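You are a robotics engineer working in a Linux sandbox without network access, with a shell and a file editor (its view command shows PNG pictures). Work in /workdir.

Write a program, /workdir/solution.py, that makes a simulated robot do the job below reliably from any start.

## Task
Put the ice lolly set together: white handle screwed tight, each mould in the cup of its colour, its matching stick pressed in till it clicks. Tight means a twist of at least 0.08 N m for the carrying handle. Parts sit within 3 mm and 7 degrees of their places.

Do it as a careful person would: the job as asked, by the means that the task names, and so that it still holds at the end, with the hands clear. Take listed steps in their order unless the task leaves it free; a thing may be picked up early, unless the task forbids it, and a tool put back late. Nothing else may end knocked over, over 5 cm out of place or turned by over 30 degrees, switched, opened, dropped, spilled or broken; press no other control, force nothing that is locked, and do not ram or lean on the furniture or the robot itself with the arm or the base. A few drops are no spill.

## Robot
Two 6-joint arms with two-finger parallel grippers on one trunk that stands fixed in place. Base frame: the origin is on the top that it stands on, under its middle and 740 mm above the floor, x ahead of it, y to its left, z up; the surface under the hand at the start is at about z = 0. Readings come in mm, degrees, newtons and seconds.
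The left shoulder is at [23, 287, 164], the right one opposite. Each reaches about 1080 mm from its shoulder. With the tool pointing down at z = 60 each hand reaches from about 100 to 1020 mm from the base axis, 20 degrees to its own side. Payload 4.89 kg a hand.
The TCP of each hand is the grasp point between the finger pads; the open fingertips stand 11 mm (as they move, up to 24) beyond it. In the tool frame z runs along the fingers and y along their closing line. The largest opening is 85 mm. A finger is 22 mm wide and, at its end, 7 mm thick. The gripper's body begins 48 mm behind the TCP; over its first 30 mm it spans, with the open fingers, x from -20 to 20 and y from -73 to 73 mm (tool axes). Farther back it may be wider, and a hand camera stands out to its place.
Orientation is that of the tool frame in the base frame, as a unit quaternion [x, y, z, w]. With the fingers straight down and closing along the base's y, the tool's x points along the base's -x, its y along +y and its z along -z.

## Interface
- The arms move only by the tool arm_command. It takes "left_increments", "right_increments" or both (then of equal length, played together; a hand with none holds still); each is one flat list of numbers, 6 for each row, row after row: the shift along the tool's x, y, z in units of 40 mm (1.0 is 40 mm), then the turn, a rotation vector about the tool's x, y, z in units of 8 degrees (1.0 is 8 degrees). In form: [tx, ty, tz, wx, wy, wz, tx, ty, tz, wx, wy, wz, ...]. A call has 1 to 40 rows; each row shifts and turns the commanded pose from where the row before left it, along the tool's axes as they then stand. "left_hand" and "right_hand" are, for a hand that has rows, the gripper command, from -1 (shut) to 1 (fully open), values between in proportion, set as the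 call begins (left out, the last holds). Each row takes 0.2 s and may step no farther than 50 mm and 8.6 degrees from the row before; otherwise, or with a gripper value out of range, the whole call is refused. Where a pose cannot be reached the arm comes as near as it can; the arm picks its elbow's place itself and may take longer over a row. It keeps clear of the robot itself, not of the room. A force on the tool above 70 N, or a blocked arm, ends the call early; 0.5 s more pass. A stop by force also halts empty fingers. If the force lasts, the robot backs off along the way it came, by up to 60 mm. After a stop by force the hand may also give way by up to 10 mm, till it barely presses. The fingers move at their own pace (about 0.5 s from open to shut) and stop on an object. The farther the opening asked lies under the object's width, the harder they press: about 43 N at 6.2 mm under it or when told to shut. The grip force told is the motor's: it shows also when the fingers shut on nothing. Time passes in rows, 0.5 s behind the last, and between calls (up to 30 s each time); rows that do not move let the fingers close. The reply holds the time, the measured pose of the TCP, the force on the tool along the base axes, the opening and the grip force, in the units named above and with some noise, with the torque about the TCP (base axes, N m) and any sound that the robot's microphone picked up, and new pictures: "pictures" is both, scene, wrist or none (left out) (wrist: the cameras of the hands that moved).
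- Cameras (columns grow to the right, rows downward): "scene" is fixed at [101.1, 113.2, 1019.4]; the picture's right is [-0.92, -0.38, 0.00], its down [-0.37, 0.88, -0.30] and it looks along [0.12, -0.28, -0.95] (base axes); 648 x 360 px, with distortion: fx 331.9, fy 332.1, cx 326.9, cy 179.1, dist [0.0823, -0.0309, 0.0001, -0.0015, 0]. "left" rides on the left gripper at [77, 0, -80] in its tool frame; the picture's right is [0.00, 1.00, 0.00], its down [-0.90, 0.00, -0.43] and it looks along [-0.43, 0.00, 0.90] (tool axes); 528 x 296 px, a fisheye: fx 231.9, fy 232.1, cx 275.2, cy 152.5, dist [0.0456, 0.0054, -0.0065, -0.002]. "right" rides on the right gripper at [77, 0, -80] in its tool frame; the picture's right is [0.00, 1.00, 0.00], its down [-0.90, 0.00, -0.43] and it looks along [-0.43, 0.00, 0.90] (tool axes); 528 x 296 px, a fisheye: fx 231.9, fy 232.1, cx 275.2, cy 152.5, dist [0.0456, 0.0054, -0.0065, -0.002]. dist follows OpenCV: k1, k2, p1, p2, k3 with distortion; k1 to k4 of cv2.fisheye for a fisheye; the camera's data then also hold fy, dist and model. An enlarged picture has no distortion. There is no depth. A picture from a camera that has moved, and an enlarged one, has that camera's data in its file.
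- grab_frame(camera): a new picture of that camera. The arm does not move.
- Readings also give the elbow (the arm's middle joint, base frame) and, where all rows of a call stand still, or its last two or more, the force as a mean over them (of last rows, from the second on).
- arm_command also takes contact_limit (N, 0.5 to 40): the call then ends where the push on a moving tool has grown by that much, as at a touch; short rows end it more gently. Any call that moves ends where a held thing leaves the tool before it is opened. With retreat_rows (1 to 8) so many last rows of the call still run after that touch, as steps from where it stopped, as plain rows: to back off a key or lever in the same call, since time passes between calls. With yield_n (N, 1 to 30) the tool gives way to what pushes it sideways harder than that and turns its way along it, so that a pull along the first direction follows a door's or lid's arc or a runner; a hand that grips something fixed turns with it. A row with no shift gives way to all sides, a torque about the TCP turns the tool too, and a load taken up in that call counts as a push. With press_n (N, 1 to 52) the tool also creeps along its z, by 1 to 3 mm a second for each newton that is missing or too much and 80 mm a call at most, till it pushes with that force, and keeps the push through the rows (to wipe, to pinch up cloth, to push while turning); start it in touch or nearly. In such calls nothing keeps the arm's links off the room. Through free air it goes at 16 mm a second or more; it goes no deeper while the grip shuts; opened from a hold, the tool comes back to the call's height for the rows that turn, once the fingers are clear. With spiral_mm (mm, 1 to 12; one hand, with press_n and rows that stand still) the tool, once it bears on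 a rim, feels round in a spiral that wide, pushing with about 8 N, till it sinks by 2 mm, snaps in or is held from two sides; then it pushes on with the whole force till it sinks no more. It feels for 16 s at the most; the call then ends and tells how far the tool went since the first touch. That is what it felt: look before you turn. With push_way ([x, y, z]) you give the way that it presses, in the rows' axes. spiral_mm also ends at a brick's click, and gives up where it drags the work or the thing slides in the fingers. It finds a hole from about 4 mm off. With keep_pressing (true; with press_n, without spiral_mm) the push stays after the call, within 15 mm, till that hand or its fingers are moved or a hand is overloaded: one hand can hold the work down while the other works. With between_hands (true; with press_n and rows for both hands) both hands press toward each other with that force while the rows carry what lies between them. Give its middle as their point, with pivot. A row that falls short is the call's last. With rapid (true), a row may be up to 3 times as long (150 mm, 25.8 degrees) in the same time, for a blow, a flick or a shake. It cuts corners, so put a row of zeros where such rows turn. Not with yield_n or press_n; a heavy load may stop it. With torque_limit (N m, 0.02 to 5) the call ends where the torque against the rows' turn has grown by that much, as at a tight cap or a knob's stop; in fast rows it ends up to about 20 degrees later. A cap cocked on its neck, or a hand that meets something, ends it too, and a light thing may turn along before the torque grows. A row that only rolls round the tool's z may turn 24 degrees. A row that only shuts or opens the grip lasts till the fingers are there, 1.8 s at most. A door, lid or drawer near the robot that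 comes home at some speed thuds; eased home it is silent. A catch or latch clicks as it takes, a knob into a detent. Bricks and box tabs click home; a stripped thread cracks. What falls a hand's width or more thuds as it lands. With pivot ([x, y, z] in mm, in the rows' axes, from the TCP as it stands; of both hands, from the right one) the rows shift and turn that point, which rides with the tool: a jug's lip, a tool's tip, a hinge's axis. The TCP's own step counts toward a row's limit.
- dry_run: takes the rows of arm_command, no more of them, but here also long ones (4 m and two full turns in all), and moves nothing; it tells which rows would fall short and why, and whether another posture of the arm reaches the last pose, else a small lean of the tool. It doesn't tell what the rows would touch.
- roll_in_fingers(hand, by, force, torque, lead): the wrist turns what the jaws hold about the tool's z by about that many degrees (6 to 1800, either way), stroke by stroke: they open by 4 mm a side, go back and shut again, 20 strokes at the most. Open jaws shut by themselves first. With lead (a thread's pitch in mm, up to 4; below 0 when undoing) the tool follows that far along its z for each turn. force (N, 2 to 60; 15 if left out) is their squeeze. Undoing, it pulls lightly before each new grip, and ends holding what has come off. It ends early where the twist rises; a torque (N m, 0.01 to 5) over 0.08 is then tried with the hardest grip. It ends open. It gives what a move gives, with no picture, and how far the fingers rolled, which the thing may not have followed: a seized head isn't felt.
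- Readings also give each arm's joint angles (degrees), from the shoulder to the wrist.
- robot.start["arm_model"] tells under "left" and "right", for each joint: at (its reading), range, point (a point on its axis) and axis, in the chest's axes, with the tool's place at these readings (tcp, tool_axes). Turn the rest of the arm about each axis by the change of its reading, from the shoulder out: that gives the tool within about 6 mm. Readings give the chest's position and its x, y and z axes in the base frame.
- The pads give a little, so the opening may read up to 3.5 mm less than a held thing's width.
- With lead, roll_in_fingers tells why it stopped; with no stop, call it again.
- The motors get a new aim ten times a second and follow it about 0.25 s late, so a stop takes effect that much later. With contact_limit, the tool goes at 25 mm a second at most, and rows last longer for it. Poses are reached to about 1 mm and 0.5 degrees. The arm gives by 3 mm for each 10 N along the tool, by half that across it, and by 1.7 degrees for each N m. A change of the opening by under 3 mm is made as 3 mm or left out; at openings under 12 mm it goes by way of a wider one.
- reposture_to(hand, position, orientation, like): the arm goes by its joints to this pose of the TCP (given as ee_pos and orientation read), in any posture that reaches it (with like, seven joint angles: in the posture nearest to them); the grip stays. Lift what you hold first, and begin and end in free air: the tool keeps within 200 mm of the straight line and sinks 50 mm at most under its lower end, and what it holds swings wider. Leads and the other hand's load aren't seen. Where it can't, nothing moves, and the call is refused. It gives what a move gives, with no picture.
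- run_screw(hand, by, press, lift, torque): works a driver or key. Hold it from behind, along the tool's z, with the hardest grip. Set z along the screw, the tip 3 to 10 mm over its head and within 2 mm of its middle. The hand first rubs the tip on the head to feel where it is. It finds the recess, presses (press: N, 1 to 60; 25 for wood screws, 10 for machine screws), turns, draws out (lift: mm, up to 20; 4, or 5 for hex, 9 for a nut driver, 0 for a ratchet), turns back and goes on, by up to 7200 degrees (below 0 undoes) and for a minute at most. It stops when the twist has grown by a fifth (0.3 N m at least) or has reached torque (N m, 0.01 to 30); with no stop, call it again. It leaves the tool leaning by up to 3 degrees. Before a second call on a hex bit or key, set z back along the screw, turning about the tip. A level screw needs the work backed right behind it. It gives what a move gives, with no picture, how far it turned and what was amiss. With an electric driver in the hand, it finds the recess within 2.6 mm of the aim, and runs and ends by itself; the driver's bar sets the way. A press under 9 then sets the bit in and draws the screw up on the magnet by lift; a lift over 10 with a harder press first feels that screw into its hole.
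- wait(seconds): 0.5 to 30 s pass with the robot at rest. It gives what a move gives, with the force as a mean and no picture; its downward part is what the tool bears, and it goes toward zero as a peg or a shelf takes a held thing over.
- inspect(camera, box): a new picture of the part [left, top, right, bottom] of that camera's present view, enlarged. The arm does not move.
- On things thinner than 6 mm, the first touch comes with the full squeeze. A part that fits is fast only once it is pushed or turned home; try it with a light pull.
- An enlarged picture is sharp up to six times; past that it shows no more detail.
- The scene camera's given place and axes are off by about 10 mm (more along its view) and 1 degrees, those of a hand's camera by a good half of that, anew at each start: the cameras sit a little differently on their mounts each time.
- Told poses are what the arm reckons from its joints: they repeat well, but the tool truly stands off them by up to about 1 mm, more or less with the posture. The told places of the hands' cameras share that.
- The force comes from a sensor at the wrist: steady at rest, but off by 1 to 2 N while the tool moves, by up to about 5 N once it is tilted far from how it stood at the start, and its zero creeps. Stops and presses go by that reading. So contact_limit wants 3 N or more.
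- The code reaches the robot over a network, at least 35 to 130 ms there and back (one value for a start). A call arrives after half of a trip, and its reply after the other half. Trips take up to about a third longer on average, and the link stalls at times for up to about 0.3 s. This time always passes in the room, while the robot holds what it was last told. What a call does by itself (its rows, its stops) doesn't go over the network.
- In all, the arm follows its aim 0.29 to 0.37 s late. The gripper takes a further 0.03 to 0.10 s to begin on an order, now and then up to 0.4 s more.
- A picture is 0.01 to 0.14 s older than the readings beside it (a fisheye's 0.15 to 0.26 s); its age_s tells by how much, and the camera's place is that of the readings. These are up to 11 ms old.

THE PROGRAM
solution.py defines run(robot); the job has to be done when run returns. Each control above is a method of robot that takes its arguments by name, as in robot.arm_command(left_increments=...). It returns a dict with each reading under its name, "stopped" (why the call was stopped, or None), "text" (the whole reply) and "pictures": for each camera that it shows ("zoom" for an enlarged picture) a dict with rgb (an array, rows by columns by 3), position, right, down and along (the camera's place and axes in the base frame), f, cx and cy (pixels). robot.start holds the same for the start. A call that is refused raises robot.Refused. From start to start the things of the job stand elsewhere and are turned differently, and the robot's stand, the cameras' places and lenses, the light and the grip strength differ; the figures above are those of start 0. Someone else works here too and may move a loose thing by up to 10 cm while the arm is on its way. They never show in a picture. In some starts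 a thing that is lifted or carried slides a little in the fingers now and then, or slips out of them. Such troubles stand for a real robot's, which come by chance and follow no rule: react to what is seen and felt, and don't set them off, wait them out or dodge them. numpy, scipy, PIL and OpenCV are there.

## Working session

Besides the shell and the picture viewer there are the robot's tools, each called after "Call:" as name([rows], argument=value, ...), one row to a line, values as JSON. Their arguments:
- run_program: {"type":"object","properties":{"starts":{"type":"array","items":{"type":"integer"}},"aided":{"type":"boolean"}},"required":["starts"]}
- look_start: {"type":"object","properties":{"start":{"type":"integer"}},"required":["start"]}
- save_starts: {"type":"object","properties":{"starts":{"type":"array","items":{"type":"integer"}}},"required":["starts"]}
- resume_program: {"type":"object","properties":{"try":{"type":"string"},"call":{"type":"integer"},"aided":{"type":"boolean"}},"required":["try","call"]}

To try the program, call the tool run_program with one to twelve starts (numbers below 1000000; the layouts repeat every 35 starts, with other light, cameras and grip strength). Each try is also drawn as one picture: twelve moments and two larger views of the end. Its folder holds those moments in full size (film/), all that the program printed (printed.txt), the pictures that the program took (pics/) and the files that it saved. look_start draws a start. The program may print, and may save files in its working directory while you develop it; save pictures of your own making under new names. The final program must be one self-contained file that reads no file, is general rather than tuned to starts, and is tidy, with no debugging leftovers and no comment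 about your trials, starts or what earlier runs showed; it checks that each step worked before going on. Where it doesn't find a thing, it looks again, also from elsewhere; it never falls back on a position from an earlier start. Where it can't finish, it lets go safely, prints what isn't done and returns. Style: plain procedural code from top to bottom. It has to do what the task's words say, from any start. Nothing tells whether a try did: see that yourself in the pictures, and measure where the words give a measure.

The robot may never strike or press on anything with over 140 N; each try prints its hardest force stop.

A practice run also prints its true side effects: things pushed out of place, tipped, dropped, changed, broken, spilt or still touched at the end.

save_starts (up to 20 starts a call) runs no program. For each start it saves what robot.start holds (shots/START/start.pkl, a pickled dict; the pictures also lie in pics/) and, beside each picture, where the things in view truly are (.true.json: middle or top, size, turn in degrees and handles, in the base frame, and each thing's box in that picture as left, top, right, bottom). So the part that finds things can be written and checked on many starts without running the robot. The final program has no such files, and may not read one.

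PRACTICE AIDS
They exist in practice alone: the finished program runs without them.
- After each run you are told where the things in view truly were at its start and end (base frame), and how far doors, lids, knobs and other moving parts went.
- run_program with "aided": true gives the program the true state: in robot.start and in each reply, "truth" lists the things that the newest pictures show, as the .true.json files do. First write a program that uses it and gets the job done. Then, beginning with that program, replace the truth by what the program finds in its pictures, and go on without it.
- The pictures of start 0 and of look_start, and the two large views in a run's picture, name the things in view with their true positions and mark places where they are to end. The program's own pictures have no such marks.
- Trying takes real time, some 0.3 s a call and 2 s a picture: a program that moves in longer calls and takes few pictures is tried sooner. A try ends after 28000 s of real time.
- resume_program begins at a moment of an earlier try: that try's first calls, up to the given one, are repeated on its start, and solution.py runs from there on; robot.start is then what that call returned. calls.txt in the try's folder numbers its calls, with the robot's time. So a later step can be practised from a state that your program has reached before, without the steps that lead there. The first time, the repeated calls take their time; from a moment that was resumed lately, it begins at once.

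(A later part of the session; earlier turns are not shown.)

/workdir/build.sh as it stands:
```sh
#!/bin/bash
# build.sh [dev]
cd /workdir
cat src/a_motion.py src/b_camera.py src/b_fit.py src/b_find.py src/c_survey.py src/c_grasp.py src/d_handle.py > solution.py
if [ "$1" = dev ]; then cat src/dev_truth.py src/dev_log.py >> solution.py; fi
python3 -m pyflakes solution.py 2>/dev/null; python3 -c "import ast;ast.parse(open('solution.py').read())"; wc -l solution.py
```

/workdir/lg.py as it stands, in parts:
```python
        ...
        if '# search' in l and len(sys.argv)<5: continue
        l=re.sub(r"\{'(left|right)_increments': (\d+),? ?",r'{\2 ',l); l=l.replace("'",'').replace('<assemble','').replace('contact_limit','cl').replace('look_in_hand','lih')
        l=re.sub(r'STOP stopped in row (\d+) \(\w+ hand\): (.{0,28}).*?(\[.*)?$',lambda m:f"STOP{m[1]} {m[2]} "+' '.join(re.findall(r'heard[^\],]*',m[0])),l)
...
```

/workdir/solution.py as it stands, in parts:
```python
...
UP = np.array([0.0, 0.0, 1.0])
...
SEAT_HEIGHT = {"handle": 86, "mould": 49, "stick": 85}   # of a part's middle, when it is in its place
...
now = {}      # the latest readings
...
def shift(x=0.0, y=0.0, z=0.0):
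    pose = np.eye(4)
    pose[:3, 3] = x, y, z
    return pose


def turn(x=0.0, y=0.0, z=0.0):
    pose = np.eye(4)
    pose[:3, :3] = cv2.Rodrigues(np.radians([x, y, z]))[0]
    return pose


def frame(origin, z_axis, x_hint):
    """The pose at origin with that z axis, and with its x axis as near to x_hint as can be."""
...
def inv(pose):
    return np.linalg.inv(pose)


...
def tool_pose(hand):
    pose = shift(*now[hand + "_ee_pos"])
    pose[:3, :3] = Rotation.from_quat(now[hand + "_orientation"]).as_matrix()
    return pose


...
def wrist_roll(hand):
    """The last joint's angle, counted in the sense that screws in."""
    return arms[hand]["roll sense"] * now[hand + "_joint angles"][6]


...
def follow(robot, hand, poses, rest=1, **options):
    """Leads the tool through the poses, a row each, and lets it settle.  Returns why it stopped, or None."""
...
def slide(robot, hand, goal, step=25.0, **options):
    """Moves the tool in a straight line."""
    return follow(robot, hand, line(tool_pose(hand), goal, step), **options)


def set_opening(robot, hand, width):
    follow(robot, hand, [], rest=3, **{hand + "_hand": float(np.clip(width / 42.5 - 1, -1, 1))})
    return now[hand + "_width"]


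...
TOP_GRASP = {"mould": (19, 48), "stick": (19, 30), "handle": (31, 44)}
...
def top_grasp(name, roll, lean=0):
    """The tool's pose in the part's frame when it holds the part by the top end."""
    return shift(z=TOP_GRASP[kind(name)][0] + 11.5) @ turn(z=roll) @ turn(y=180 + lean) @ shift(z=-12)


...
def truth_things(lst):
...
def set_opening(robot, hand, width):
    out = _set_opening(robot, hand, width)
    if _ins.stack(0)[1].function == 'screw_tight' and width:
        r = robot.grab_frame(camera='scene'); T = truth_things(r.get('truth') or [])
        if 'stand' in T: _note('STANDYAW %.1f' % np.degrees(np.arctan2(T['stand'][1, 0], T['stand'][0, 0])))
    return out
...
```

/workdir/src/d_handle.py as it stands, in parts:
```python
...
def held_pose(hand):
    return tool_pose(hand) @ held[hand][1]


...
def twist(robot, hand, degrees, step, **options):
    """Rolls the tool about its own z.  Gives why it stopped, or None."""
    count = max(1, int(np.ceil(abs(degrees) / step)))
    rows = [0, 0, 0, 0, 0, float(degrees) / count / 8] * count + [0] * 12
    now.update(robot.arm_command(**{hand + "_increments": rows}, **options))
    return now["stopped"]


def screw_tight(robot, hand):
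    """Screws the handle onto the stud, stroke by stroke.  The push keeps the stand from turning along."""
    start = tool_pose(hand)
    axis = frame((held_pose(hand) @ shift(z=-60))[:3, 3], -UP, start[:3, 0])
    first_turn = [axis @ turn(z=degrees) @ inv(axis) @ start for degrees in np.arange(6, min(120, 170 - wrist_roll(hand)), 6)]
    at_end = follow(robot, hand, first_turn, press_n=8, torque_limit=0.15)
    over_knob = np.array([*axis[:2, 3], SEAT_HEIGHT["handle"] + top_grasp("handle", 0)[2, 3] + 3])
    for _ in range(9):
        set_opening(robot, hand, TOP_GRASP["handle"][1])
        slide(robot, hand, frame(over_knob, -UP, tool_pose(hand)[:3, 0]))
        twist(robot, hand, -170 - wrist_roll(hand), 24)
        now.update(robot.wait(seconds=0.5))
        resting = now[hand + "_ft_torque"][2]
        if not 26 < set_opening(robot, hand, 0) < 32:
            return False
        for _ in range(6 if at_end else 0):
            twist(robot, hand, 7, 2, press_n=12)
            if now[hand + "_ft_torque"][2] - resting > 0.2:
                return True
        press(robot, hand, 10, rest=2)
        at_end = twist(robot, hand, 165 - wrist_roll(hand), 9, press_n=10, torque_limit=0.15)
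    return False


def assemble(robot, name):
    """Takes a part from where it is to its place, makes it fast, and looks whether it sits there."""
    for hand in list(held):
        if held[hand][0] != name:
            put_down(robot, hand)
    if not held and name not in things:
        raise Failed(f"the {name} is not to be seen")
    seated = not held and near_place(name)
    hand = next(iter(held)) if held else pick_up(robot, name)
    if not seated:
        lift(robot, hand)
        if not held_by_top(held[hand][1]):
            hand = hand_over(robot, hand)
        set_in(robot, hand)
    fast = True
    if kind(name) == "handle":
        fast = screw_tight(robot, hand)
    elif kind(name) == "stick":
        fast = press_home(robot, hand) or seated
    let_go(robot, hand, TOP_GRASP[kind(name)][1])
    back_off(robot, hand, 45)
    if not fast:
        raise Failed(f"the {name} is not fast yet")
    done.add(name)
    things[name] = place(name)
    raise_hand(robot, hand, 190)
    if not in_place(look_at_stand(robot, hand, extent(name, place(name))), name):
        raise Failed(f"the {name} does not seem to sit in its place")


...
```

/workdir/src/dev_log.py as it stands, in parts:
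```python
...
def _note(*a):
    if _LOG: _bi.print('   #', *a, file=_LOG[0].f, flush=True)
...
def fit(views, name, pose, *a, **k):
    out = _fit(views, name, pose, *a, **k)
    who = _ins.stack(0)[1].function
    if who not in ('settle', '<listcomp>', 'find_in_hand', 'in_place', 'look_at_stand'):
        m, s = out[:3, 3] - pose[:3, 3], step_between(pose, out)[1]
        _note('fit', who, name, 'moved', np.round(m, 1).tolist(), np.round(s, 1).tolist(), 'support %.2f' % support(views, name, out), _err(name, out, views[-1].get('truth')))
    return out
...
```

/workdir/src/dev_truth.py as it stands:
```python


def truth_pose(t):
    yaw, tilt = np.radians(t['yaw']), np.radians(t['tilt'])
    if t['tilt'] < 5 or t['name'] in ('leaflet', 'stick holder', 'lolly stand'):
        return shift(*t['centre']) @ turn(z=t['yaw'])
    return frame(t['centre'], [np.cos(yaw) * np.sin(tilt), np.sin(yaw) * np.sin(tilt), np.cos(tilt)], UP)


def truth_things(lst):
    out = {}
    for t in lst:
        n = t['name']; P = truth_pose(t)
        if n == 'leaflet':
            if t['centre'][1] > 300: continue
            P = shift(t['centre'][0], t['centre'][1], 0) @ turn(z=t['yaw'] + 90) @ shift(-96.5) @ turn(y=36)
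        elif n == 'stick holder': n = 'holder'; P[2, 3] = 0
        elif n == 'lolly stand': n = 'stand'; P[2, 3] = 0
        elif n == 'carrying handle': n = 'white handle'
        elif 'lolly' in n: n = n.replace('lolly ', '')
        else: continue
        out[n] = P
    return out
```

```bash
cd /workdir; python - <<'E'
s=open('src/d_handle.py').read()
a=s.index('def screw_tight'); b=s.index('def assemble')
s=s[:a]+'''def grip_knob(robot, hand, over_knob):
    """Turns the open hand back and grips the handle's knob anew.  A grip on the way, at a right angle to the last one,
    centres the stand under the hand.  Gives the twist that the hand read while it was open."""
    for roll in (-80, -170):
        set_opening(robot, hand, TOP_GRASP["handle"][1])
        slide(robot, hand, frame(over_knob, -UP, tool_pose(hand)[:3, 0]), rest=0)
        twist(robot, hand, roll - wrist_roll(hand), 24)
        resting = now[hand + "_ft_torque"][2]
        if not 26 < set_opening(robot, hand, 0) < 32:
            return None
    return resting


def screw_tight(robot, hand):
    """Screws the handle onto the stud, stroke by stroke.  The push keeps the stand from turning along."""
    start = tool_pose(hand)
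    axis = frame((held_pose(hand) @ shift(z=-60))[:3, 3], -UP, start[:3, 0])
    first_turn = [axis @ turn(z=degrees) @ inv(axis) @ start for degrees in np.arange(6, min(120, 170 - wrist_roll(hand)), 6)]
    at_end = follow(robot, hand, first_turn, press_n=8, torque_limit=0.15)
    over_knob = np.array([*axis[:2, 3], SEAT_HEIGHT["handle"] + top_grasp("handle", 0)[2, 3] + 3])
    for _ in range(9):
        resting = grip_knob(robot, hand, over_knob)
        if resting is None:
            break
        for _ in range(6 if at_end else 0):
            twist(robot, hand, 7, 2, press_n=12)
            if now[hand + "_ft_torque"][2] - resting > 0.2:
                return True
        at_end = twist(robot, hand, 165 - wrist_roll(hand), 12, press_n=10, torque_limit=0.15)
    return False


'''+s[b:]
open('src/d_handle.py','w').write(s)
s=open('src/dev_log.py').read()
s=s.replace("'in_place', 'look_at_stand')","'in_place', 'look_at_stand', 'find_stand_again')"); open('src/dev_log.py','w').write(s)
E
./build.sh dev; cat > src/exp6.py <<'E'
_LIMIT = 420
_grip_knob = grip_knob
def grip_knob(robot, hand, over):
    r = robot.grab_frame(camera='scene'); T = truth_things(r.get('truth') or [])
    if 'stand' in T: _note('STANDYAW %.1f' % np.degrees(np.arctan2(T['stand'][1, 0], T['stand'][0, 0])), T['stand'][:2, 3], over)
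    return _grip_knob(robot, hand, over)
_next_part = next_part
def next_part():
    if 'white handle' in done: raise TimeoutError('enough')
    return _next_part()
E
cat src/exp6.py >> solution.py
```

```text
1580 solution.py
```

Call:
run_program(starts=[163,164], aided=true)

```text
start 163: the program ran to its end; ended at 231 s after 104 calls; force stops 0; side effects: none; picture: runs/020_start163/film.png
truly, at the start (base frame, mm): lolly stand middle [218.0, -44.0, 19.0], turned 29.0 degrees; yellow lolly mould middle [373.0, 283.0, 41.0], turned 84.0 degrees; green lolly mould middle [148.0, 137.0, 41.0], turned 163.0 degrees; orange lolly mould middle [483.0, 227.0, 41.0], turned 179.0 degrees; pink lolly mould middle [373.0, 95.0, 41.0], turned -93.0 degrees; blue lolly mould middle [258.0, 183.0, 41.0], turned 169.0 degrees; purple lolly mould middle [362.0, 166.0, 41.0], turned -158.0 degrees; carrying handle middle [465.0, 63.0, 15.0], turned 155.0 degrees; yellow lolly stick middle [382.0, -214.0, 57.0], turned -90.0 degrees; green lolly stick middle [466.0, -324.0, 24.0], turned -66.0 degrees; orange lolly stick middle [439.0, -51.0, 24.0], turned 97.0 degrees; pink lolly stick middle [467.0, -129.0, 24.0], turned 80.0 degrees; blue lolly stick middle [207.0, -371.0, 23.0], turned -141.0 degrees; purple lolly stick middle [365.0, -358.0, 24.0], turned 82.0 degrees; leaflet middle [609.0, -35.0, 133.0], turned -90.0 degrees; small lemon half middle [350.0, 360.0, 18.0], turned -90.0 degrees
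truly, at the end (base frame, mm): lolly stand middle [219.0, -44.0, 19.0], turned 29.0 degrees; yellow lolly mould middle [373.0, 283.0, 41.0], turned 84.0 degrees; green lolly mould middle [148.0, 137.0, 41.0], turned 163.0 degrees; orange lolly mould middle [483.0, 227.0, 41.0], turned 179.0 degrees; pink lolly mould middle [373.0, 95.0, 41.0], turned -93.0 degrees; blue lolly mould middle [258.0, 183.0, 41.0], turned 169.0 degrees; purple lolly mould middle [362.0, 166.0, 41.0], turned -158.0 degrees; carrying handle middle [219.0, -44.0, 86.0], turned 52.0 degrees; yellow lolly stick middle [382.0, -214.0, 57.0], turned -90.0 degrees; green lolly stick middle [466.0, -324.0, 24.0], turned -66.0 degrees; orange lolly stick middle [439.0, -51.0, 24.0], turned 97.0 degrees; pink lolly stick middle [467.0, -129.0, 24.0], turned 80.0 degrees; blue lolly stick middle [207.0, -371.0, 23.0], turned -141.0 degrees; purple lolly stick middle [365.0, -358.0, 24.0], turned 82.0 degrees; stick holder middle [310.0, -250.0, 31.0], turned -90.0 degrees; small lemon half middle [350.0, 360.0, 18.0], turned -90.0 degrees
CRASH TimeoutError('enough')
calls 104 t 230.7 real 299

start 164: the program ran to its end; ended at 240 s after 113 calls; force stops 0; side effects: none; picture: runs/020_start164/film.png
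truly, at the start (base frame, mm): lolly stand middle [269.0, -39.0, 19.0], turned -3.0 degrees; yellow lolly mould middle [379.0, 229.0, 41.0], turned 139.0 degrees; green lolly mould middle [202.0, 290.0, 41.0], turned -145.0 degrees; orange lolly mould middle [54.0, 109.0, 41.0], turned -25.0 degrees; pink lolly mould middle [194.0, 106.0, 41.0], turned -66.0 degrees; blue lolly mould middle [345.0, 109.0, 41.0], turned 109.0 degrees; purple lolly mould middle [208.0, 218.0, 41.0], turned 150.0 degrees; carrying handle middle [472.0, 29.0, 16.0], turned -114.0 degrees; yellow lolly stick middle [129.0, -92.0, 24.0], turned -82.0 degrees; green lolly stick middle [131.0, -297.0, 24.0], turned 164.0 degrees; orange lolly stick middle [122.0, -7.0, 24.0], turned -176.0 degrees; pink lolly stick middle [459.0, -54.0, 23.0], turned 7.0 degrees; blue lolly stick middle [267.0, -364.0, 24.0], turned 153.0 degrees; purple lolly stick middle [481.0, -115.0, 23.0], turned 79.0 degrees; leaflet middle [613.0, 0.0, 133.0], turned -88.0 degrees; stick holder middle [309.0, -235.0, 31.0], turned -95.0 degrees
truly, at the end (base frame, mm): lolly stand middle [269.0, -40.0, 19.0], turned -3.0 degrees; yellow lolly mould middle [379.0, 229.0, 41.0], turned 139.0 degrees; green lolly mould middle [202.0, 290.0, 41.0], turned -145.0 degrees; orange lolly mould middle [54.0, 109.0, 41.0], turned -25.0 degrees; pink lolly mould middle [194.0, 106.0, 41.0], turned -66.0 degrees; blue lolly mould middle [345.0, 109.0, 41.0], turned 109.0 degrees; purple lolly mould middle [208.0, 218.0, 41.0], turned 150.0 degrees; carrying handle middle [269.0, -40.0, 86.0], turned -4.0 degrees; yellow lolly stick middle [129.0, -92.0, 24.0], turned -82.0 degrees; green lolly stick middle [131.0,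 -297.0, 24.0], turned 164.0 degrees; orange lolly stick middle [122.0, -7.0, 24.0], turned -176.0 degrees; pink lolly stick middle [459.0, -54.0, 23.0], turned 7.0 degrees; blue lolly stick middle [267.0, -364.0, 24.0], turned 153.0 degrees; purple lolly stick middle [481.0, -115.0, 23.0], turned 79.0 degrees; stick holder middle [309.0, -235.0, 31.0], turned -95.0 degrees; leaflet middle [613.0, 0.0, 133.0], turned -88.0 degrees
CRASH TimeoutError('enough')
calls 113 t 239.4 real 324
```

```bash
cd /workdir; for s in 163 164; do echo $s; grep -E "screw_tight|STANDYAW|stand moved" runs/020_start$s/log.txt | grep -E "press_n|STANDYAW|stand moved|hand': -1" | sed -E "s/^([0-9]+) [0-9]+ //; s/<screw_tight(<assemble)?//; s/'(left|right)_increments'/n/; s/STOP stopped in (row [0-9]+).*/STOP \1/; s/\{.*\}//" | cut -c1-200; done
```

```text
163
   # stand moved [0.4, 0.0] 0.8 support 0.75 err [1.1, 0.7] yaw 1.7
   # stand moved [0.1, -0.1] 0.1 support 0.75 err [1.1, 0.6] yaw 1.8
148.6 screw_tight<assemble<assemble   r:[218.8, -42.6, 145.7] F[-3.1, -5.6, 7.3] T[-0.14, 0.12, 0.02] w29.5 g40.8 j6=-48.5  
   # STANDYAW 29.0 [218. -43.] [219.58170898 -43.36054429 143.5       ]
168.8 twist   r:[219.5, -43.3, 141.1] F[-2.5, -2.5, 10.7] T[-0.06, 0.1, 0.02] w29.3 g40.8 j6=164.8  
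   # STANDYAW 29.0 [219. -43.] [219.58170898 -43.36054429 143.5       ]
190.2 twist   r:[219.7, -43.9, 141.1] F[-1.4, -2.4, 8.0] T[0.05, 0.06, 0.03] w28.8 g40.9 j6=164.9  
   # STANDYAW 29.0 [220. -43.] [219.58170898 -43.36054429 143.5       ]
210.4 twist   r:[220.0, -44.0, 142.3] F[0.3, 0.7, 0.2] T[0.05, 0.03, -0.15] w29.3 g41.2 j6=121.1 STOP row 26
   # STANDYAW 29.0 [220. -44.] [219.58170898 -43.36054429 143.5       ]
226.0 twist   r:[219.6, -43.5, 143.0] F[-1.4, -3.6, 13.3] T[-0.13, 0.06, 0.29] w29.5 g41.1 j6=-163.5  
   # stand moved [1.3, -0.4] 0.2 support 0.75 err [1.4, 1.0] yaw 2.0
164
   # stand moved [-0.2, 0.8] -0.3 support 0.71 err [-0.8, 0.2] yaw 0.3
   # stand moved [0.2, -0.3] -0.6 support 0.70 err [-0.7, -0.1] yaw -0.4
157.1 screw_tight<assemble<assemble   l:[268.8, -39.3, 145.3] F[-3.6, 4.4, 9.4] T[0.0, 0.03, 0.02] w29.7 g27.4 j6=23.0  
   # STANDYAW -3.0 [269. -39.] [268.72645519 -40.48792989 143.5       ]
176.0 twist   l:[269.7, -40.9, 142.0] F[-1.2, 2.6, 10.7] T[0.08, 0.06, 0.01] w29.7 g28.1 j6=-165.1  
   # STANDYAW -3.0 [269. -41.] [268.72645519 -40.48792989 143.5       ]
196.6 twist   l:[268.8, -40.5, 142.2] F[-0.8, 2.1, 8.4] T[-0.01, 0.04, 0.01] w29.7 g27.9 j6=-164.8  
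   # STANDYAW -3.0 [269. -40.] [268.72645519 -40.48792989 143.5       ]
216.2 twist   l:[269.2, -40.0, 140.9] F[0.3, 0.3, 0.3] T[0.01, -0.05, -0.11] w29.7 g27.9 j6=-127.0 STOP row 27
   # STANDYAW -3.0 [269. -40.] [268.72645519 -40.48792989 143.5       ]
231.1 twist   l:[269.2, -40.4, 143.2] F[-2.6, 2.5, 13.0] T[0.11, 0.07, 0.11] w29.0 g26.9 j6=163.1  
233.1 twist   l:[269.2, -40.5, 143.1] F[-2.1, 2.5, 10.7] T[0.04, 0.03, 0.12] w29.0 g26.6 j6=156.1  
235.0 twist   l:[269.0, -41.1, 142.5] F[-0.3, -0.3, 10.0] T[0.07, 0.0, 0.37] w29.0 g26.3 j6=149.8  
   # stand moved [0.1, -0.8] -1.2 support 0.73 err [-0.6, 0.1] yaw -1.6
```

```bash
cd /workdir; ./build.sh dev; export OMP_NUM_THREADS=1 OPENBLAS_NUM_THREADS=1; timeout 575 python t12.py > t12.out 2>&1; grep -c views t12.out; grep -vE "views|tight" t12.out | cut -c1-200 | head -30; grep -E "views" t12.out | grep -v "\[4, 4\]" | cut -c1-100
```

```text
1580 solution.py
35
```

Call:
run_program(starts=[178,179,180,183,184,185,186,189,191,192,193,196], aided=true)

```text
start 178: the program ran to its end; ended at 859 s after 442 calls; force stops 0; side effects: none; picture: runs/021_start178/film.png
truly, at the start (base frame, mm): lolly stand middle [300.0, 15.0, 19.0], turned -90.0 degrees; yellow lolly mould middle [233.0, 202.0, 41.0], turned -41.0 degrees; green lolly mould middle [230.0, 353.0, 41.0], turned 45.0 degrees; orange lolly mould middle [89.0, 192.0, 41.0], turned 29.0 degrees; pink lolly mould middle [320.0, 187.0, 41.0], turned 113.0 degrees; blue lolly mould middle [423.0, 47.0, 41.0], turned 86.0 degrees; purple lolly mould middle [427.0, -49.0, 41.0], turned 108.0 degrees; carrying handle middle [409.0, 203.0, 16.0], turned -70.0 degrees; yellow lolly stick middle [457.0, -166.0, 24.0],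 turned -75.0 degrees; green lolly stick middle [149.0, -29.0, 23.0], turned 108.0 degrees; orange lolly stick middle [165.0, 74.0, 24.0], turned 56.0 degrees; pink lolly stick middle [472.0, -300.0, 24.0], turned -49.0 degrees; blue lolly stick middle [213.0, -344.0, 24.0], turned -64.0 degrees; purple lolly stick middle [150.0, -148.0, 23.0], turned -83.0 degrees; leaflet middle [614.0, 18.0, 133.0], turned -90.0 degrees; small lemon half middle [350.0, 410.0, 18.0], turned -90.0 degrees
truly, at the end (base frame, mm): lolly stand middle [300.0, 16.0, 19.0], turned -90.0 degrees; yellow lolly mould middle [301.0, -44.0, 49.0], turned -128.0 degrees; green lolly mould middle [352.0, -14.0, 49.0], turned 61.0 degrees; orange lolly mould middle [353.0, 45.0, 49.0], turned 98.0 degrees; pink lolly mould middle [300.0, 77.0, 49.0], turned -142.0 degrees; blue lolly mould middle [248.0, 46.0, 49.0], turned -51.0 degrees; purple lolly mould middle [247.0, -13.0, 49.0], turned 16.0 degrees; carrying handle middle [300.0, 16.0, 86.0], turned 49.0 degrees; yellow lolly stick middle [301.0, -44.0, 85.0], turned 90.0 degrees; green lolly stick middle [352.0, -14.0, 85.0], turned 89.0 degrees; orange lolly stick middle [353.0, 45.0, 85.0], turned -89.0 degrees; pink lolly stick middle [300.0, 77.0, 85.0], turned -90.0 degrees; blue lolly stick middle [248.0, 46.0, 85.0], turned -90.0 degrees; purple lolly stick middle [247.0, -13.0, 85.0], turned 90.0 degrees; stick holder middle [310.0, -200.0, 31.0], turned -90.0 degrees; small lemon half middle [350.0, 410.0, 18.0], turned -90.0 degrees
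The set is put together.
calls 442 t 859.2 real 1266

start 179: the program ran to its end; ended at 981 s after 486 calls; force stops 0; side effects: none; picture: runs/021_start179/film.png
truly, at the start (base frame, mm): lolly stand middle [286.0, -15.0, 19.0], turned 1.0 degrees; yellow lolly mould middle [334.0, 285.0, 41.0], turned -157.0 degrees; green lolly mould middle [408.0, 264.0, 41.0], turned -137.0 degrees; orange lolly mould middle [314.0, 192.0, 41.0], turned -19.0 degrees; pink lolly mould middle [463.0, 103.0, 41.0], turned -121.0 degrees; blue lolly mould middle [185.0, 349.0, 41.0], turned 127.0 degrees; purple lolly mould middle [205.0, 129.0, 41.0], turned 154.0 degrees; carrying handle middle [164.0, 239.0, 16.0], turned 37.0 degrees; yellow lolly stick middle [369.0, -163.0, 57.0], turned -91.0 degrees; green lolly stick middle [151.0, -46.0, 24.0], turned -17.0 degrees; orange lolly stick middle [469.0, -2.0, 23.0], turned -70.0 degrees; pink lolly stick middle [381.0, -317.0, 24.0], turned 74.0 degrees; blue lolly stick middle [464.0, -102.0, 23.0], turned 58.0 degrees; purple lolly stick middle [95.0, -103.0, 23.0], turned 153.0 degrees; leaflet middle [612.0, -11.0, 133.0], turned -90.0 degrees; stick holder middle [297.0, -198.0, 31.0], turned -91.0 degrees
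truly, at the end (base frame, mm): lolly stand middle [287.0, -16.0, 19.0], turned -2.0 degrees; yellow lolly mould middle [347.0, -18.0, 49.0], turned -142.0 degrees; green lolly mould middle [318.0, 36.0, 49.0], turned -79.0 degrees; orange lolly mould middle [259.0, 37.0, 49.0], turned 114.0 degrees; pink lolly mould middle [227.0, -15.0, 49.0], turned 93.0 degrees; blue lolly mould middle [255.0, -67.0, 49.0], turned 105.0 degrees; purple lolly mould middle [315.0, -69.0, 49.0], turned 97.0 degrees; carrying handle middle [287.0, -16.0, 86.0], turned -83.0 degrees; yellow lolly stick middle [347.0, -18.0, 85.0], turned -145.0 degrees; green lolly stick middle [318.0, 36.0, 85.0], turned -2.0 degrees; orange lolly stick middle [259.0, 37.0, 85.0], turned -2.0 degrees; pink lolly stick middle [227.0, -15.0, 85.0], turned 178.0 degrees; blue lolly stick middle [255.0, -67.0, 85.0], turned 178.0 degrees; purple lolly stick middle [315.0, -69.0, 85.0], turned -1.0 degrees; small lemon half middle [350.0, 410.0, 18.0], turned -90.0 degrees; stick holder middle [296.0, -199.0, 31.0], turned -91.0 degrees
blue mould: the blue mould has to be taken anew
The set is put together.
calls 486 t 981.2 real 1446

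start 180: the program ran to its end; ended at 985 s after 488 calls; force stops 0; side effects: none; picture: runs/021_start180/film.png
truly, at the start (base frame, mm): lolly stand middle [300.0, -35.0, 19.0], turned -90.0 degrees; yellow lolly mould middle [450.0, -19.0, 41.0], turned 10.0 degrees; green lolly mould middle [143.0, 165.0, 41.0], turned -103.0 degrees; orange lolly mould middle [172.0, 316.0, 41.0], turned 104.0 degrees; pink lolly mould middle [129.0, -88.0, 41.0], turned 100.0 degrees; blue lolly mould middle [156.0, 22.0, 41.0], turned -103.0 degrees; purple lolly mould middle [390.0, 190.0, 41.0], turned -165.0 degrees; carrying handle middle [309.0, 120.0, 16.0], turned -12.0 degrees; yellow lolly stick middle [318.0, -370.0, 24.0], turned -169.0 degrees; green lolly stick middle [259.0, -357.0, 24.0], turned -2.0 degrees; orange lolly stick middle [467.0, -266.0, 23.0], turned -133.0 degrees; pink lolly stick middle [470.0, -347.0, 24.0], turned -62.0 degrees; blue lolly stick middle [440.0, -143.0, 23.0], turned -43.0 degrees; purple lolly stick middle [144.0, -266.0, 24.0], turned -38.0 degrees; leaflet middle [613.0, -46.0, 133.0], turned -91.0 degrees; stick holder middle [310.0, -250.0, 31.0], turned -90.0 degrees
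truly, at the end (base frame, mm): lolly stand middle [296.0, -34.0, 19.0], turned -90.0 degrees; yellow lolly mould middle [296.0, -94.0, 49.0], turned -108.0 degrees; green lolly mould middle [348.0, -65.0, 49.0], turned 179.0 degrees; orange lolly mould middle [349.0, -5.0, 49.0], turned 173.0 degrees; pink lolly mould middle [297.0, 25.0, 49.0], turned -122.0 degrees; blue lolly mould middle [244.0, -4.0, 49.0], turned -172.0 degrees; purple lolly mould middle [244.0, -65.0, 49.0], turned -64.0 degrees; carrying handle middle [296.0, -34.0, 86.0], turned 119.0 degrees; yellow lolly stick middle [296.0, -94.0, 85.0], turned 90.0 degrees; green lolly stick middle [348.0, -65.0, 85.0], turned 89.0 degrees; orange lolly stick middle [349.0, -5.0, 85.0], turned 90.0 degrees; pink lolly stick middle [297.0, 25.0, 85.0], turned -91.0 degrees; blue lolly stick middle [244.0, -4.0, 85.0], turned -90.0 degrees; purple lolly stick middle [244.0, -65.0, 85.0], turned -91.0 degrees; stick holder middle [310.0, -250.0, 31.0], turned -90.0 degrees; small lemon half middle [350.0, 360.0, 18.0], turned -90.0 degrees
blue mould: the right hand did not arrive (stopped in row 5 (right hand): the held thing left the tool; the commanded pose is now the measured one)
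The set is put together.
calls 488 t 985.1 real 1464

start 183: the program ran to its end; ended at 904 s after 455 calls; force stops 0; side effects: none; picture: runs/021_start183/film.png
truly, at the start (base frame, mm): lolly stand middle [269.0, -20.0, 19.0], turned 89.0 degrees; yellow lolly mould middle [414.0, 50.0, 41.0], turned 174.0 degrees; green lolly mould middle [230.0, 216.0, 41.0], turned -112.0 degrees; orange lolly mould middle [151.0, 304.0, 41.0], turned -167.0 degrees; pink lolly mould middle [414.0, -74.0, 41.0], turned -48.0 degrees; blue lolly mould middle [429.0, 257.0, 41.0], turned -26.0 degrees; purple lolly mould middle [157.0, 147.0, 41.0], turned -12.0 degrees; carrying handle middle [317.0, 131.0, 16.0], turned -10.0 degrees; yellow lolly stick middle [463.0, -218.0, 23.0], turned 133.0 degrees; green lolly stick middle [377.0, -344.0, 24.0], turned -89.0 degrees; orange lolly stick middle [442.0, 110.0, 24.0], turned -1.0 degrees; pink lolly stick middle [154.0, -222.0, 24.0], turned -140.0 degrees; blue lolly stick middle [475.0, -143.0, 24.0], turned -89.0 degrees; purple lolly stick middle [238.0, -164.0, 57.0], turned -90.0 degrees; leaflet middle [609.0, 15.0, 133.0], turned -90.0 degrees; stick holder middle [310.0, -200.0, 31.0], turned -90.0 degrees
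truly, at the end (base frame, mm): lolly stand middle [272.0, -19.0, 19.0], turned 87.0 degrees; yellow lolly mould middle [275.0, 41.0, 49.0], turned 100.0 degrees; green lolly mould middle [222.0, 14.0, 49.0], turned -176.0 degrees; orange lolly mould middle [218.0, -46.0, 49.0], turned 89.0 degrees; pink lolly mould middle [269.0, -79.0, 49.0], turned 69.0 degrees; blue lolly mould middle [323.0, -52.0, 49.0], turned 79.0 degrees; purple lolly mould middle [325.0, 7.0, 49.0], turned 156.0 degrees; carrying handle middle [272.0, -19.0, 86.0], turned -78.0 degrees; yellow lolly stick middle [275.0, 41.0, 85.0], turned -93.0 degrees; green lolly stick middle [222.0, 14.0, 85.0], turned -93.0 degrees; orange lolly stick middle [218.0, -46.0, 85.0], turned -93.0 degrees; pink lolly stick middle [269.0, -79.0, 85.0], turned 86.0 degrees; blue lolly stick middle [323.0, -52.0, 85.0], turned 86.0 degrees; purple lolly stick middle [325.0, 7.0, 85.0], turned 103.0 degrees; stick holder middle [310.0, -200.0, 31.0], turned -90.0 degrees; small lemon half middle [350.0, 410.0, 18.0], turned -90.0 degrees
orange mould: the orange mould is not where it was
The set is put together.
calls 455 t 904.0 real 1302

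start 184: the program ran to its end; ended at 838 s after 445 calls; force stops 0; side effects: none; picture: runs/021_start184/film.png
truly, at the start (base frame, mm): lolly stand middle [205.0, -2.0, 19.0], turned 86.0 degrees; yellow lolly mould middle [428.0, 179.0, 41.0], turned -103.0 degrees; green lolly mould middle [317.0, 132.0, 41.0], turned 164.0 degrees; orange lolly mould middle [164.0, 228.0, 41.0], turned -89.0 degrees; pink lolly mould middle [253.0, 173.0, 41.0], turned -19.0 degrees; blue lolly mould middle [453.0, -7.0, 41.0], turned -104.0 degrees; purple lolly mould middle [270.0, 252.0, 41.0], turned 64.0 degrees; carrying handle middle [458.0, -141.0, 16.0], turned -127.0 degrees; yellow lolly stick middle [469.0, -216.0, 24.0], turned 1.0 degrees; green lolly stick middle [372.0, 25.0, 24.0], turned 117.0 degrees; orange lolly stick middle [365.0, -98.0, 24.0], turned 157.0 degrees; pink lolly stick middle [260.0, -374.0, 23.0], turned -78.0 degrees; blue lolly stick middle [343.0, -406.0, 24.0], turned -92.0 degrees; purple lolly stick middle [447.0, -372.0, 24.0], turned -88.0 degrees; small lemon half middle [350.0, 360.0, 18.0], turned -90.0 degrees; leaflet middle [609.0, -35.0, 133.0], turned -90.0 degrees
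truly, at the end (base frame, mm): lolly stand middle [204.0, -2.0, 19.0], turned 86.0 degrees; yellow lolly mould middle [209.0, 58.0, 49.0], turned -176.0 degrees; green lolly mould middle [154.0, 31.0, 49.0], turned 179.0 degrees; orange lolly mould middle [150.0, -29.0, 49.0], turned -66.0 degrees; pink lolly mould middle [201.0, -62.0, 49.0], turned 106.0 degrees; blue lolly mould middle [254.0, -36.0, 49.0], turned -2.0 degrees; purple lolly mould middle [259.0, 25.0, 49.0], turned -74.0 degrees; carrying handle middle [204.0, -2.0, 86.0], turned -136.0 degrees; yellow lolly stick middle [209.0, 58.0, 85.0], turned -94.0 degrees; green lolly stick middle [154.0, 31.0, 85.0], turned -94.0 degrees; orange lolly stick middle [150.0, -29.0, 85.0], turned -93.0 degrees; pink lolly stick middle [201.0, -62.0, 85.0], turned 86.0 degrees; blue lolly stick middle [254.0, -36.0, 85.0], turned -93.0 degrees; purple lolly stick middle [259.0, 25.0, 85.0], turned 87.0 degrees; stick holder middle [310.0, -250.0, 31.0], turned -90.0 degrees; small lemon half middle [350.0, 360.0, 18.0], turned -90.0 degrees
The set is put together.
calls 445 t 837.5 real 1211

start 185: the program ran to its end; ended at 899 s after 450 calls; force stops 0; side effects: none; picture: runs/021_start185/film.png
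truly, at the start (base frame, mm): lolly stand middle [199.0, -47.0, 19.0], turned -107.0 degrees; yellow lolly mould middle [138.0, 108.0, 41.0], turned -146.0 degrees; green lolly mould middle [380.0, 100.0, 41.0], turned 43.0 degrees; orange lolly mould middle [158.0, 271.0, 41.0], turned 92.0 degrees; pink lolly mould middle [421.0, 166.0, 41.0], turned 163.0 degrees; blue lolly mould middle [397.0, 266.0, 41.0], turned 15.0 degrees; purple lolly mould middle [447.0, -133.0, 41.0], turned -108.0 degrees; carrying handle middle [276.0, 211.0, 16.0], turned -147.0 degrees; yellow lolly stick middle [162.0, -265.0, 24.0], turned -54.0 degrees; green lolly stick middle [338.0, -361.0, 24.0], turned 134.0 degrees; orange lolly stick middle [204.0, -370.0, 24.0], turned -142.0 degrees; pink lolly stick middle [461.0, -55.0, 23.0], turned 72.0 degrees; blue lolly stick middle [371.0, -29.0, 24.0], turned -69.0 degrees; purple lolly stick middle [463.0, -246.0, 24.0], turned -77.0 degrees; leaflet middle [617.0, -29.0, 133.0], turned -91.0 degrees; stick holder middle [310.0, -250.0, 31.0], turned -90.0 degrees
truly, at the end (base frame, mm): lolly stand middle [198.0, -47.0, 19.0], turned -108.0 degrees; yellow lolly mould middle [179.0, -104.0, 49.0], turned -160.0 degrees; green lolly mould middle [238.0, -91.0, 49.0], turned 75.0 degrees; orange lolly mould middle [257.0, -34.0, 49.0], turned -176.0 degrees; pink lolly mould middle [215.0, 10.0, 49.0], turned -50.0 degrees; blue lolly mould middle [157.0, -2.0, 49.0], turned -152.0 degrees; purple lolly mould middle [139.0, -60.0, 49.0], turned -71.0 degrees; carrying handle middle [198.0, -47.0, 86.0], turned -77.0 degrees; yellow lolly stick middle [179.0, -104.0, 85.0], turned -108.0 degrees; green lolly stick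 middle [238.0, -91.0, 85.0], turned 72.0 degrees; orange lolly stick middle [257.0, -34.0, 85.0], turned -107.0 degrees; pink lolly stick middle [215.0, 10.0, 85.0], turned -108.0 degrees; blue lolly stick middle [157.0, -2.0, 85.0], turned 72.0 degrees; purple lolly stick middle [139.0, -60.0, 85.0], turned 73.0 degrees; stick holder middle [310.0, -250.0, 31.0], turned -90.0 degrees; small lemon half middle [350.0, 360.0, 18.0], turned -90.0 degrees
The set is put together.
calls 450 t 898.9 real 1372

start 186: the program ran to its end; ended at 927 s after 440 calls; force stops 0; side effects: none; picture: runs/021_start186/film.png
truly, at the start (base frame, mm): lolly stand middle [258.0, -57.0, 19.0], turned -7.0 degrees; yellow lolly mould middle [445.0, -14.0, 41.0], turned 25.0 degrees; green lolly mould middle [371.0, 139.0, 41.0], turned 61.0 degrees; orange lolly mould middle [79.0, 37.0, 41.0], turned -81.0 degrees; pink lolly mould middle [274.0, 217.0, 41.0], turned 147.0 degrees; blue lolly mould middle [448.0, 132.0, 41.0], turned 47.0 degrees; purple lolly mould middle [230.0, 85.0, 41.0], turned 112.0 degrees; carrying handle middle [400.0, 271.0, 16.0], turned 17.0 degrees; yellow lolly stick middle [274.0, -362.0, 24.0], turned -9.0 degrees; green lolly stick middle [238.0, -286.0, 57.0], turned -90.0 degrees; orange lolly stick middle [420.0, -96.0, 23.0], turned -134.0 degrees; pink lolly stick middle [121.0, -213.0, 24.0], turned 144.0 degrees; blue lolly stick middle [461.0, -214.0, 24.0], turned -164.0 degrees; purple lolly stick middle [486.0, -301.0, 24.0], turned -41.0 degrees; leaflet middle [609.0, -35.0, 133.0], turned -90.0 degrees; stick holder middle [310.0, -250.0, 31.0], turned -90.0 degrees
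truly, at the end (base frame, mm): lolly stand middle [259.0, -57.0, 19.0], turned -7.0 degrees; yellow lolly mould middle [319.0, -64.0, 49.0], turned 77.0 degrees; green lolly mould middle [295.0, -9.0, 49.0], turned 64.0 degrees; orange lolly mould middle [236.0, -1.0, 49.0], turned 53.0 degrees; pink lolly mould middle [200.0, -50.0, 49.0], turned -103.0 degrees; blue lolly mould middle [224.0, -106.0, 49.0], turned -143.0 degrees; purple lolly mould middle [283.0, -113.0, 49.0], turned 5.0 degrees; carrying handle middle [259.0, -57.0, 86.0], turned 37.0 degrees; yellow lolly stick middle [319.0, -64.0, 85.0], turned 173.0 degrees; green lolly stick middle [295.0, -9.0, 85.0], turned -6.0 degrees; orange lolly stick middle [236.0, -1.0, 85.0], turned -6.0 degrees; pink lolly stick middle [200.0, -50.0, 85.0], turned -7.0 degrees; blue lolly stick middle [224.0, -106.0, 85.0], turned 173.0 degrees; purple lolly stick middle [283.0, -113.0, 85.0], turned 174.0 degrees; stick holder middle [310.0, -250.0, 31.0], turned -90.0 degrees; small lemon half middle [350.0, 360.0, 18.0], turned -90.0 degrees
The set is put together.
calls 440 t 926.8 real 1335

start 189: the program ran to its end; ended at 910 s after 454 calls; force stops 0; side effects: none; picture: runs/021_start189/film.png
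truly, at the start (base frame, mm): lolly stand middle [300.0, -35.0, 19.0], turned -90.0 degrees; yellow lolly mould middle [386.0, 244.0, 41.0], turned -88.0 degrees; green lolly mould middle [347.0, 161.0, 41.0], turned -128.0 degrees; orange lolly mould middle [451.0, 111.0, 41.0], turned -91.0 degrees; pink lolly mould middle [270.0, 99.0, 41.0], turned -171.0 degrees; blue lolly mould middle [262.0, 220.0, 41.0], turned -89.0 degrees; purple lolly mould middle [195.0, 119.0, 41.0], turned 63.0 degrees; carrying handle middle [483.0, -97.0, 15.0], turned -20.0 degrees; yellow lolly stick middle [148.0, -49.0, 24.0], turned 113.0 degrees; green lolly stick middle [213.0, -352.0, 24.0], turned 153.0 degrees; orange lolly stick middle [189.0, -145.0, 24.0], turned -12.0 degrees; pink lolly stick middle [355.0, -381.0, 24.0], turned 172.0 degrees; blue lolly stick middle [441.0, -29.0, 23.0], turned 72.0 degrees; purple lolly stick middle [152.0, -225.0, 24.0], turned 56.0 degrees; leaflet middle [613.0, 15.0, 133.0], turned -89.0 degrees; stick holder middle [310.0, -250.0, 31.0], turned -90.0 degrees
truly, at the end (base frame, mm): lolly stand middle [296.0, -39.0, 19.0], turned -93.0 degrees; yellow lolly mould middle [294.0, -99.0, 49.0], turned -76.0 degrees; green lolly mould middle [347.0, -72.0, 49.0], turned -32.0 degrees; orange lolly mould middle [350.0, -12.0, 49.0], turned 58.0 degrees; pink lolly mould middle [300.0, 21.0, 49.0], turned 58.0 degrees; blue lolly mould middle [246.0, -5.0, 49.0], turned -176.0 degrees; purple lolly mould middle [243.0, -66.0, 49.0], turned 33.0 degrees; carrying handle middle [296.0, -39.0, 86.0], turned -49.0 degrees; yellow lolly stick middle [294.0, -99.0, 85.0], turned -93.0 degrees; green lolly stick middle [347.0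, -72.0, 85.0], turned 87.0 degrees; orange lolly stick middle [350.0, -12.0, 85.0], turned 87.0 degrees; pink lolly stick middle [300.0, 21.0, 85.0], turned -93.0 degrees; blue lolly stick middle [246.0, -5.0, 85.0], turned -94.0 degrees; purple lolly stick middle [243.0, -66.0, 85.0], turned -93.0 degrees; stick holder middle [310.0, -250.0, 31.0], turned -90.0 degrees; small lemon half middle [350.0, 360.0, 18.0], turned -90.0 degrees
The set is put together.
calls 454 t 910.4 real 1368

start 191: the program ran to its end; ended at 969 s after 479 calls; force stops 0; side effects: none; picture: runs/021_start191/film.png
truly, at the start (base frame, mm): lolly stand middle [260.0, -37.0, 19.0], turned -167.0 degrees; yellow lolly mould middle [282.0, 151.0, 41.0], turned 143.0 degrees; green lolly mould middle [460.0, 122.0, 41.0], turned 163.0 degrees; orange lolly mould middle [487.0, 227.0, 41.0], turned -90.0 degrees; pink lolly mould middle [250.0, 252.0, 41.0], turned 84.0 degrees; blue lolly mould middle [352.0, 288.0, 41.0], turned 92.0 degrees; purple lolly mould middle [35.0, 199.0, 41.0], turned 129.0 degrees; carrying handle middle [357.0, 163.0, 16.0], turned -90.0 degrees; yellow lolly stick middle [387.0, -240.0, 57.0], turned -90.0 degrees; green lolly stick middle [243.0, -311.0, 57.0], turned -90.0 degrees; orange lolly stick middle [163.0, -272.0, 24.0], turned -66.0 degrees; pink lolly stick middle [464.0, -354.0, 23.0], turned -154.0 degrees; blue lolly stick middle [448.0, -80.0, 24.0], turned 59.0 degrees; purple lolly stick middle [315.0, -360.0, 23.0], turned 123.0 degrees; leaflet middle [598.0, -56.0, 133.0], turned -90.0 degrees; stick holder middle [315.0, -275.0, 31.0], turned -90.0 degrees
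truly, at the end (base frame, mm): lolly stand middle [261.0, -36.0, 19.0], turned -165.0 degrees; yellow lolly mould middle [203.0, -51.0, 49.0], turned -81.0 degrees; green lolly mould middle [245.0, -94.0, 49.0], turned 5.0 degrees; orange lolly mould middle [303.0, -79.0, 49.0], turned 153.0 degrees; pink lolly mould middle [318.0, -21.0, 49.0], turned 34.0 degrees; blue lolly mould middle [276.0, 23.0, 49.0], turned 92.0 degrees; purple lolly mould middle [219.0, 7.0, 49.0], turned -122.0 degrees; carrying handle middle [261.0, -36.0, 86.0], turned 10.0 degrees; yellow lolly stick middle [203.0, -51.0, 85.0], turned -165.0 degrees; green lolly stick middle [245.0, -94.0, 85.0], turned -165.0 degrees; orange lolly stick middle [303.0, -79.0, 85.0], turned 14.0 degrees; pink lolly stick middle [318.0, -21.0, 85.0], turned -165.0 degrees; blue lolly stick middle [276.0, 23.0, 85.0], turned -165.0 degrees; purple lolly stick middle [219.0, 7.0, 85.0], turned 14.0 degrees; stick holder middle [315.0, -275.0, 31.0], turned -90.0 degrees; small lemon half middle [350.0, 360.0, 18.0], turned -90.0 degrees
white handle: the white handle is not where it was
The set is put together.
calls 479 t 968.8 real 1452

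start 192: the program ran to its end; ended at 861 s after 433 calls; force stops 0; side effects: none; picture: runs/021_start192/film.png
truly, at the start (base frame, mm): lolly stand middle [308.0, 5.0, 19.0], turned -88.0 degrees; yellow lolly mould middle [140.0, 203.0, 41.0], turned -56.0 degrees; green lolly mould middle [480.0, 135.0, 41.0], turned -174.0 degrees; orange lolly mould middle [281.0, 152.0, 41.0], turned 2.0 degrees; pink lolly mould middle [175.0, 136.0, 41.0], turned 115.0 degrees; blue lolly mould middle [472.0, 241.0, 41.0], turned 164.0 degrees; purple lolly mould middle [118.0, 25.0, 41.0], turned -146.0 degrees; carrying handle middle [355.0, 290.0, 16.0], turned 66.0 degrees; yellow lolly stick middle [423.0, 69.0, 24.0], turned 168.0 degrees; green lolly stick middle [131.0, -157.0, 24.0], turned -99.0 degrees; orange lolly stick middle [321.0, -165.0, 57.0], turned -88.0 degrees; pink lolly stick middle [136.0, -224.0, 23.0], turned -178.0 degrees; blue lolly stick middle [458.0, -8.0, 24.0], turned -28.0 degrees; purple lolly stick middle [290.0, -297.0, 23.0], turned 89.0 degrees; leaflet middle [609.0, 15.0, 133.0], turned -90.0 degrees; stick holder middle [323.0, -201.0, 31.0], turned -88.0 degrees
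truly, at the end (base frame, mm): lolly stand middle [306.0, 2.0, 19.0], turned -89.0 degrees; yellow lolly mould middle [307.0, -57.0, 49.0], turned -146.0 degrees; green lolly mould middle [359.0, -27.0, 49.0], turned 162.0 degrees; orange lolly mould middle [357.0, 33.0, 49.0], turned 33.0 degrees; pink lolly mould middle [305.0, 62.0, 49.0], turned -118.0 degrees; blue lolly mould middle [254.0, 31.0, 49.0], turned -51.0 degrees; purple lolly mould middle [255.0, -29.0, 49.0], turned -77.0 degrees; carrying handle middle [306.0, 2.0, 86.0], turned 105.0 degrees; yellow lolly stick middle [307.0, -57.0, 85.0], turned 91.0 degrees; green lolly stick middle [359.0, -27.0, 85.0], turned -89.0 degrees; orange lolly stick middle [357.0, 33.0, 85.0], turned -89.0 degrees; pink lolly stick middle [305.0, 62.0, 85.0], turned -89.0 degrees; blue lolly stick middle [254.0, 31.0, 85.0], turned -89.0 degrees; purple lolly stick middle [255.0, -29.0, 85.0], turned -88.0 degrees; stick holder middle [323.0, -201.0, 31.0], turned -88.0 degrees; small lemon half middle [350.0, 410.0, 18.0], turned -90.0 degrees
The set is put together.
calls 433 t 860.9 real 1331

start 193: the program ran to its end; ended at 824 s after 435 calls; force stops 0; side effects: none; picture: runs/021_start193/film.png
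truly, at the start (base frame, mm): lolly stand middle [281.0, -44.0, 19.0], turned -25.0 degrees; yellow lolly mould middle [286.0, 207.0, 41.0], turned 62.0 degrees; green lolly mould middle [191.0, 266.0, 41.0], turned -5.0 degrees; orange lolly mould middle [380.0, 142.0, 41.0], turned 10.0 degrees; pink lolly mould middle [307.0, 122.0, 41.0], turned -77.0 degrees; blue lolly mould middle [385.0, 247.0, 41.0], turned 129.0 degrees; purple lolly mould middle [100.0, 44.0, 41.0], turned 79.0 degrees; carrying handle middle [229.0, 139.0, 16.0], turned -151.0 degrees; yellow lolly stick middle [281.0, -391.0, 24.0], turned 92.0 degrees; green lolly stick middle [473.0, -145.0, 24.0], turned -61.0 degrees; orange lolly stick middle [192.0, -221.0, 24.0], turned 143.0 degrees; pink lolly stick middle [381.0, -398.0, 24.0], turned -10.0 degrees; blue lolly stick middle [212.0, -341.0, 23.0], turned -153.0 degrees; purple lolly stick middle [305.0, -242.0, 57.0], turned -99.0 degrees; leaflet middle [609.0, -35.0, 133.0], turned -90.0 degrees; stick holder middle [371.0, -289.0, 31.0], turned -99.0 degrees
truly, at the end (base frame, mm): lolly stand middle [281.0, -45.0, 19.0], turned -28.0 degrees; yellow lolly mould middle [335.0, -73.0, 49.0], turned -104.0 degrees; green lolly mould middle [333.0, -13.0, 49.0], turned 95.0 degrees; orange lolly mould middle [280.0, 15.0, 49.0], turned -22.0 degrees; pink lolly mould middle [228.0, -17.0, 49.0], turned -23.0 degrees; blue lolly mould middle [230.0, -77.0, 49.0], turned -154.0 degrees; purple lolly mould middle [283.0, -104.0, 49.0], turned -22.0 degrees; carrying handle middle [281.0, -45.0, 86.0], turned 169.0 degrees; yellow lolly stick middle [335.0, -73.0, 85.0], turned 152.0 degrees; green lolly stick middle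 [333.0, -13.0, 85.0], turned 153.0 degrees; orange lolly stick middle [280.0, 15.0, 85.0], turned 152.0 degrees; pink lolly stick middle [228.0, -17.0, 85.0], turned -28.0 degrees; blue lolly stick middle [230.0, -77.0, 85.0], turned -28.0 degrees; purple lolly stick middle [283.0, -104.0, 85.0], turned -50.0 degrees; stick holder middle [371.0, -289.0, 31.0], turned -99.0 degrees; small lemon half middle [350.0, 360.0, 18.0], turned -90.0 degrees
The set is put together.
calls 435 t 823.9 real 1267

start 196: the program ran to its end; ended at 921 s after 466 calls; force stops 0; side effects: none; picture: runs/021_start196/film.png
truly, at the start (base frame, mm): lolly stand middle [285.0, 15.0, 19.0], turned -85.0 degrees; yellow lolly mould middle [468.0, 220.0, 41.0], turned -85.0 degrees; green lolly mould middle [429.0, -30.0, 41.0], turned 102.0 degrees; orange lolly mould middle [259.0, 240.0, 41.0], turned -144.0 degrees; pink lolly mould middle [145.0, 293.0, 41.0], turned -47.0 degrees; blue lolly mould middle [382.0, 332.0, 41.0], turned -124.0 degrees; purple lolly mould middle [107.0, 198.0, 41.0], turned -53.0 degrees; carrying handle middle [440.0, 73.0, 16.0], turned -124.0 degrees; yellow lolly stick middle [151.0, -230.0, 24.0], turned 66.0 degrees; green lolly stick middle [133.0, -147.0, 24.0], turned 143.0 degrees; orange lolly stick middle [239.0, -334.0, 24.0], turned -72.0 degrees; pink lolly stick middle [364.0, -316.0, 24.0], turned 76.0 degrees; blue lolly stick middle [469.0, -198.0, 23.0], turned 61.0 degrees; purple lolly stick middle [238.0, 167.0, 24.0], turned 162.0 degrees; leaflet middle [604.0, 24.0, 133.0], turned -89.0 degrees; small lemon half middle [350.0, 410.0, 18.0], turned -90.0 degrees
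truly, at the end (base frame, mm): lolly stand middle [286.0, 16.0, 19.0], turned -86.0 degrees; yellow lolly mould middle [291.0, -44.0, 49.0], turned -81.0 degrees; green lolly mould middle [340.0, -11.0, 49.0], turned 66.0 degrees; orange lolly mould middle [336.0, 49.0, 49.0], turned 8.0 degrees; pink lolly mould middle [283.0, 76.0, 49.0], turned 124.0 degrees; blue lolly mould middle [232.0, 41.0, 49.0], turned 166.0 degrees; purple lolly mould middle [236.0, -18.0, 49.0], turned -75.0 degrees; carrying handle middle [286.0, 16.0, 86.0], turned 134.0 degrees; yellow lolly stick middle [291.0, -44.0, 85.0], turned 93.0 degrees; green lolly stick middle [340.0, -11.0, 85.0], turned 93.0 degrees; orange lolly stick middle [336.0, 49.0, 85.0], turned 94.0 degrees; pink lolly stick middle [283.0, 76.0, 85.0], turned -86.0 degrees; blue lolly stick middle [232.0, 41.0, 85.0], turned -86.0 degrees; purple lolly stick middle [236.0, -18.0, 85.0], turned 95.0 degrees; stick holder middle [310.0, -200.0, 31.0], turned -90.0 degrees; small lemon half middle [350.0, 410.0, 18.0], turned -90.0 degrees
The set is put together.
calls 466 t 920.5 real 1349
```

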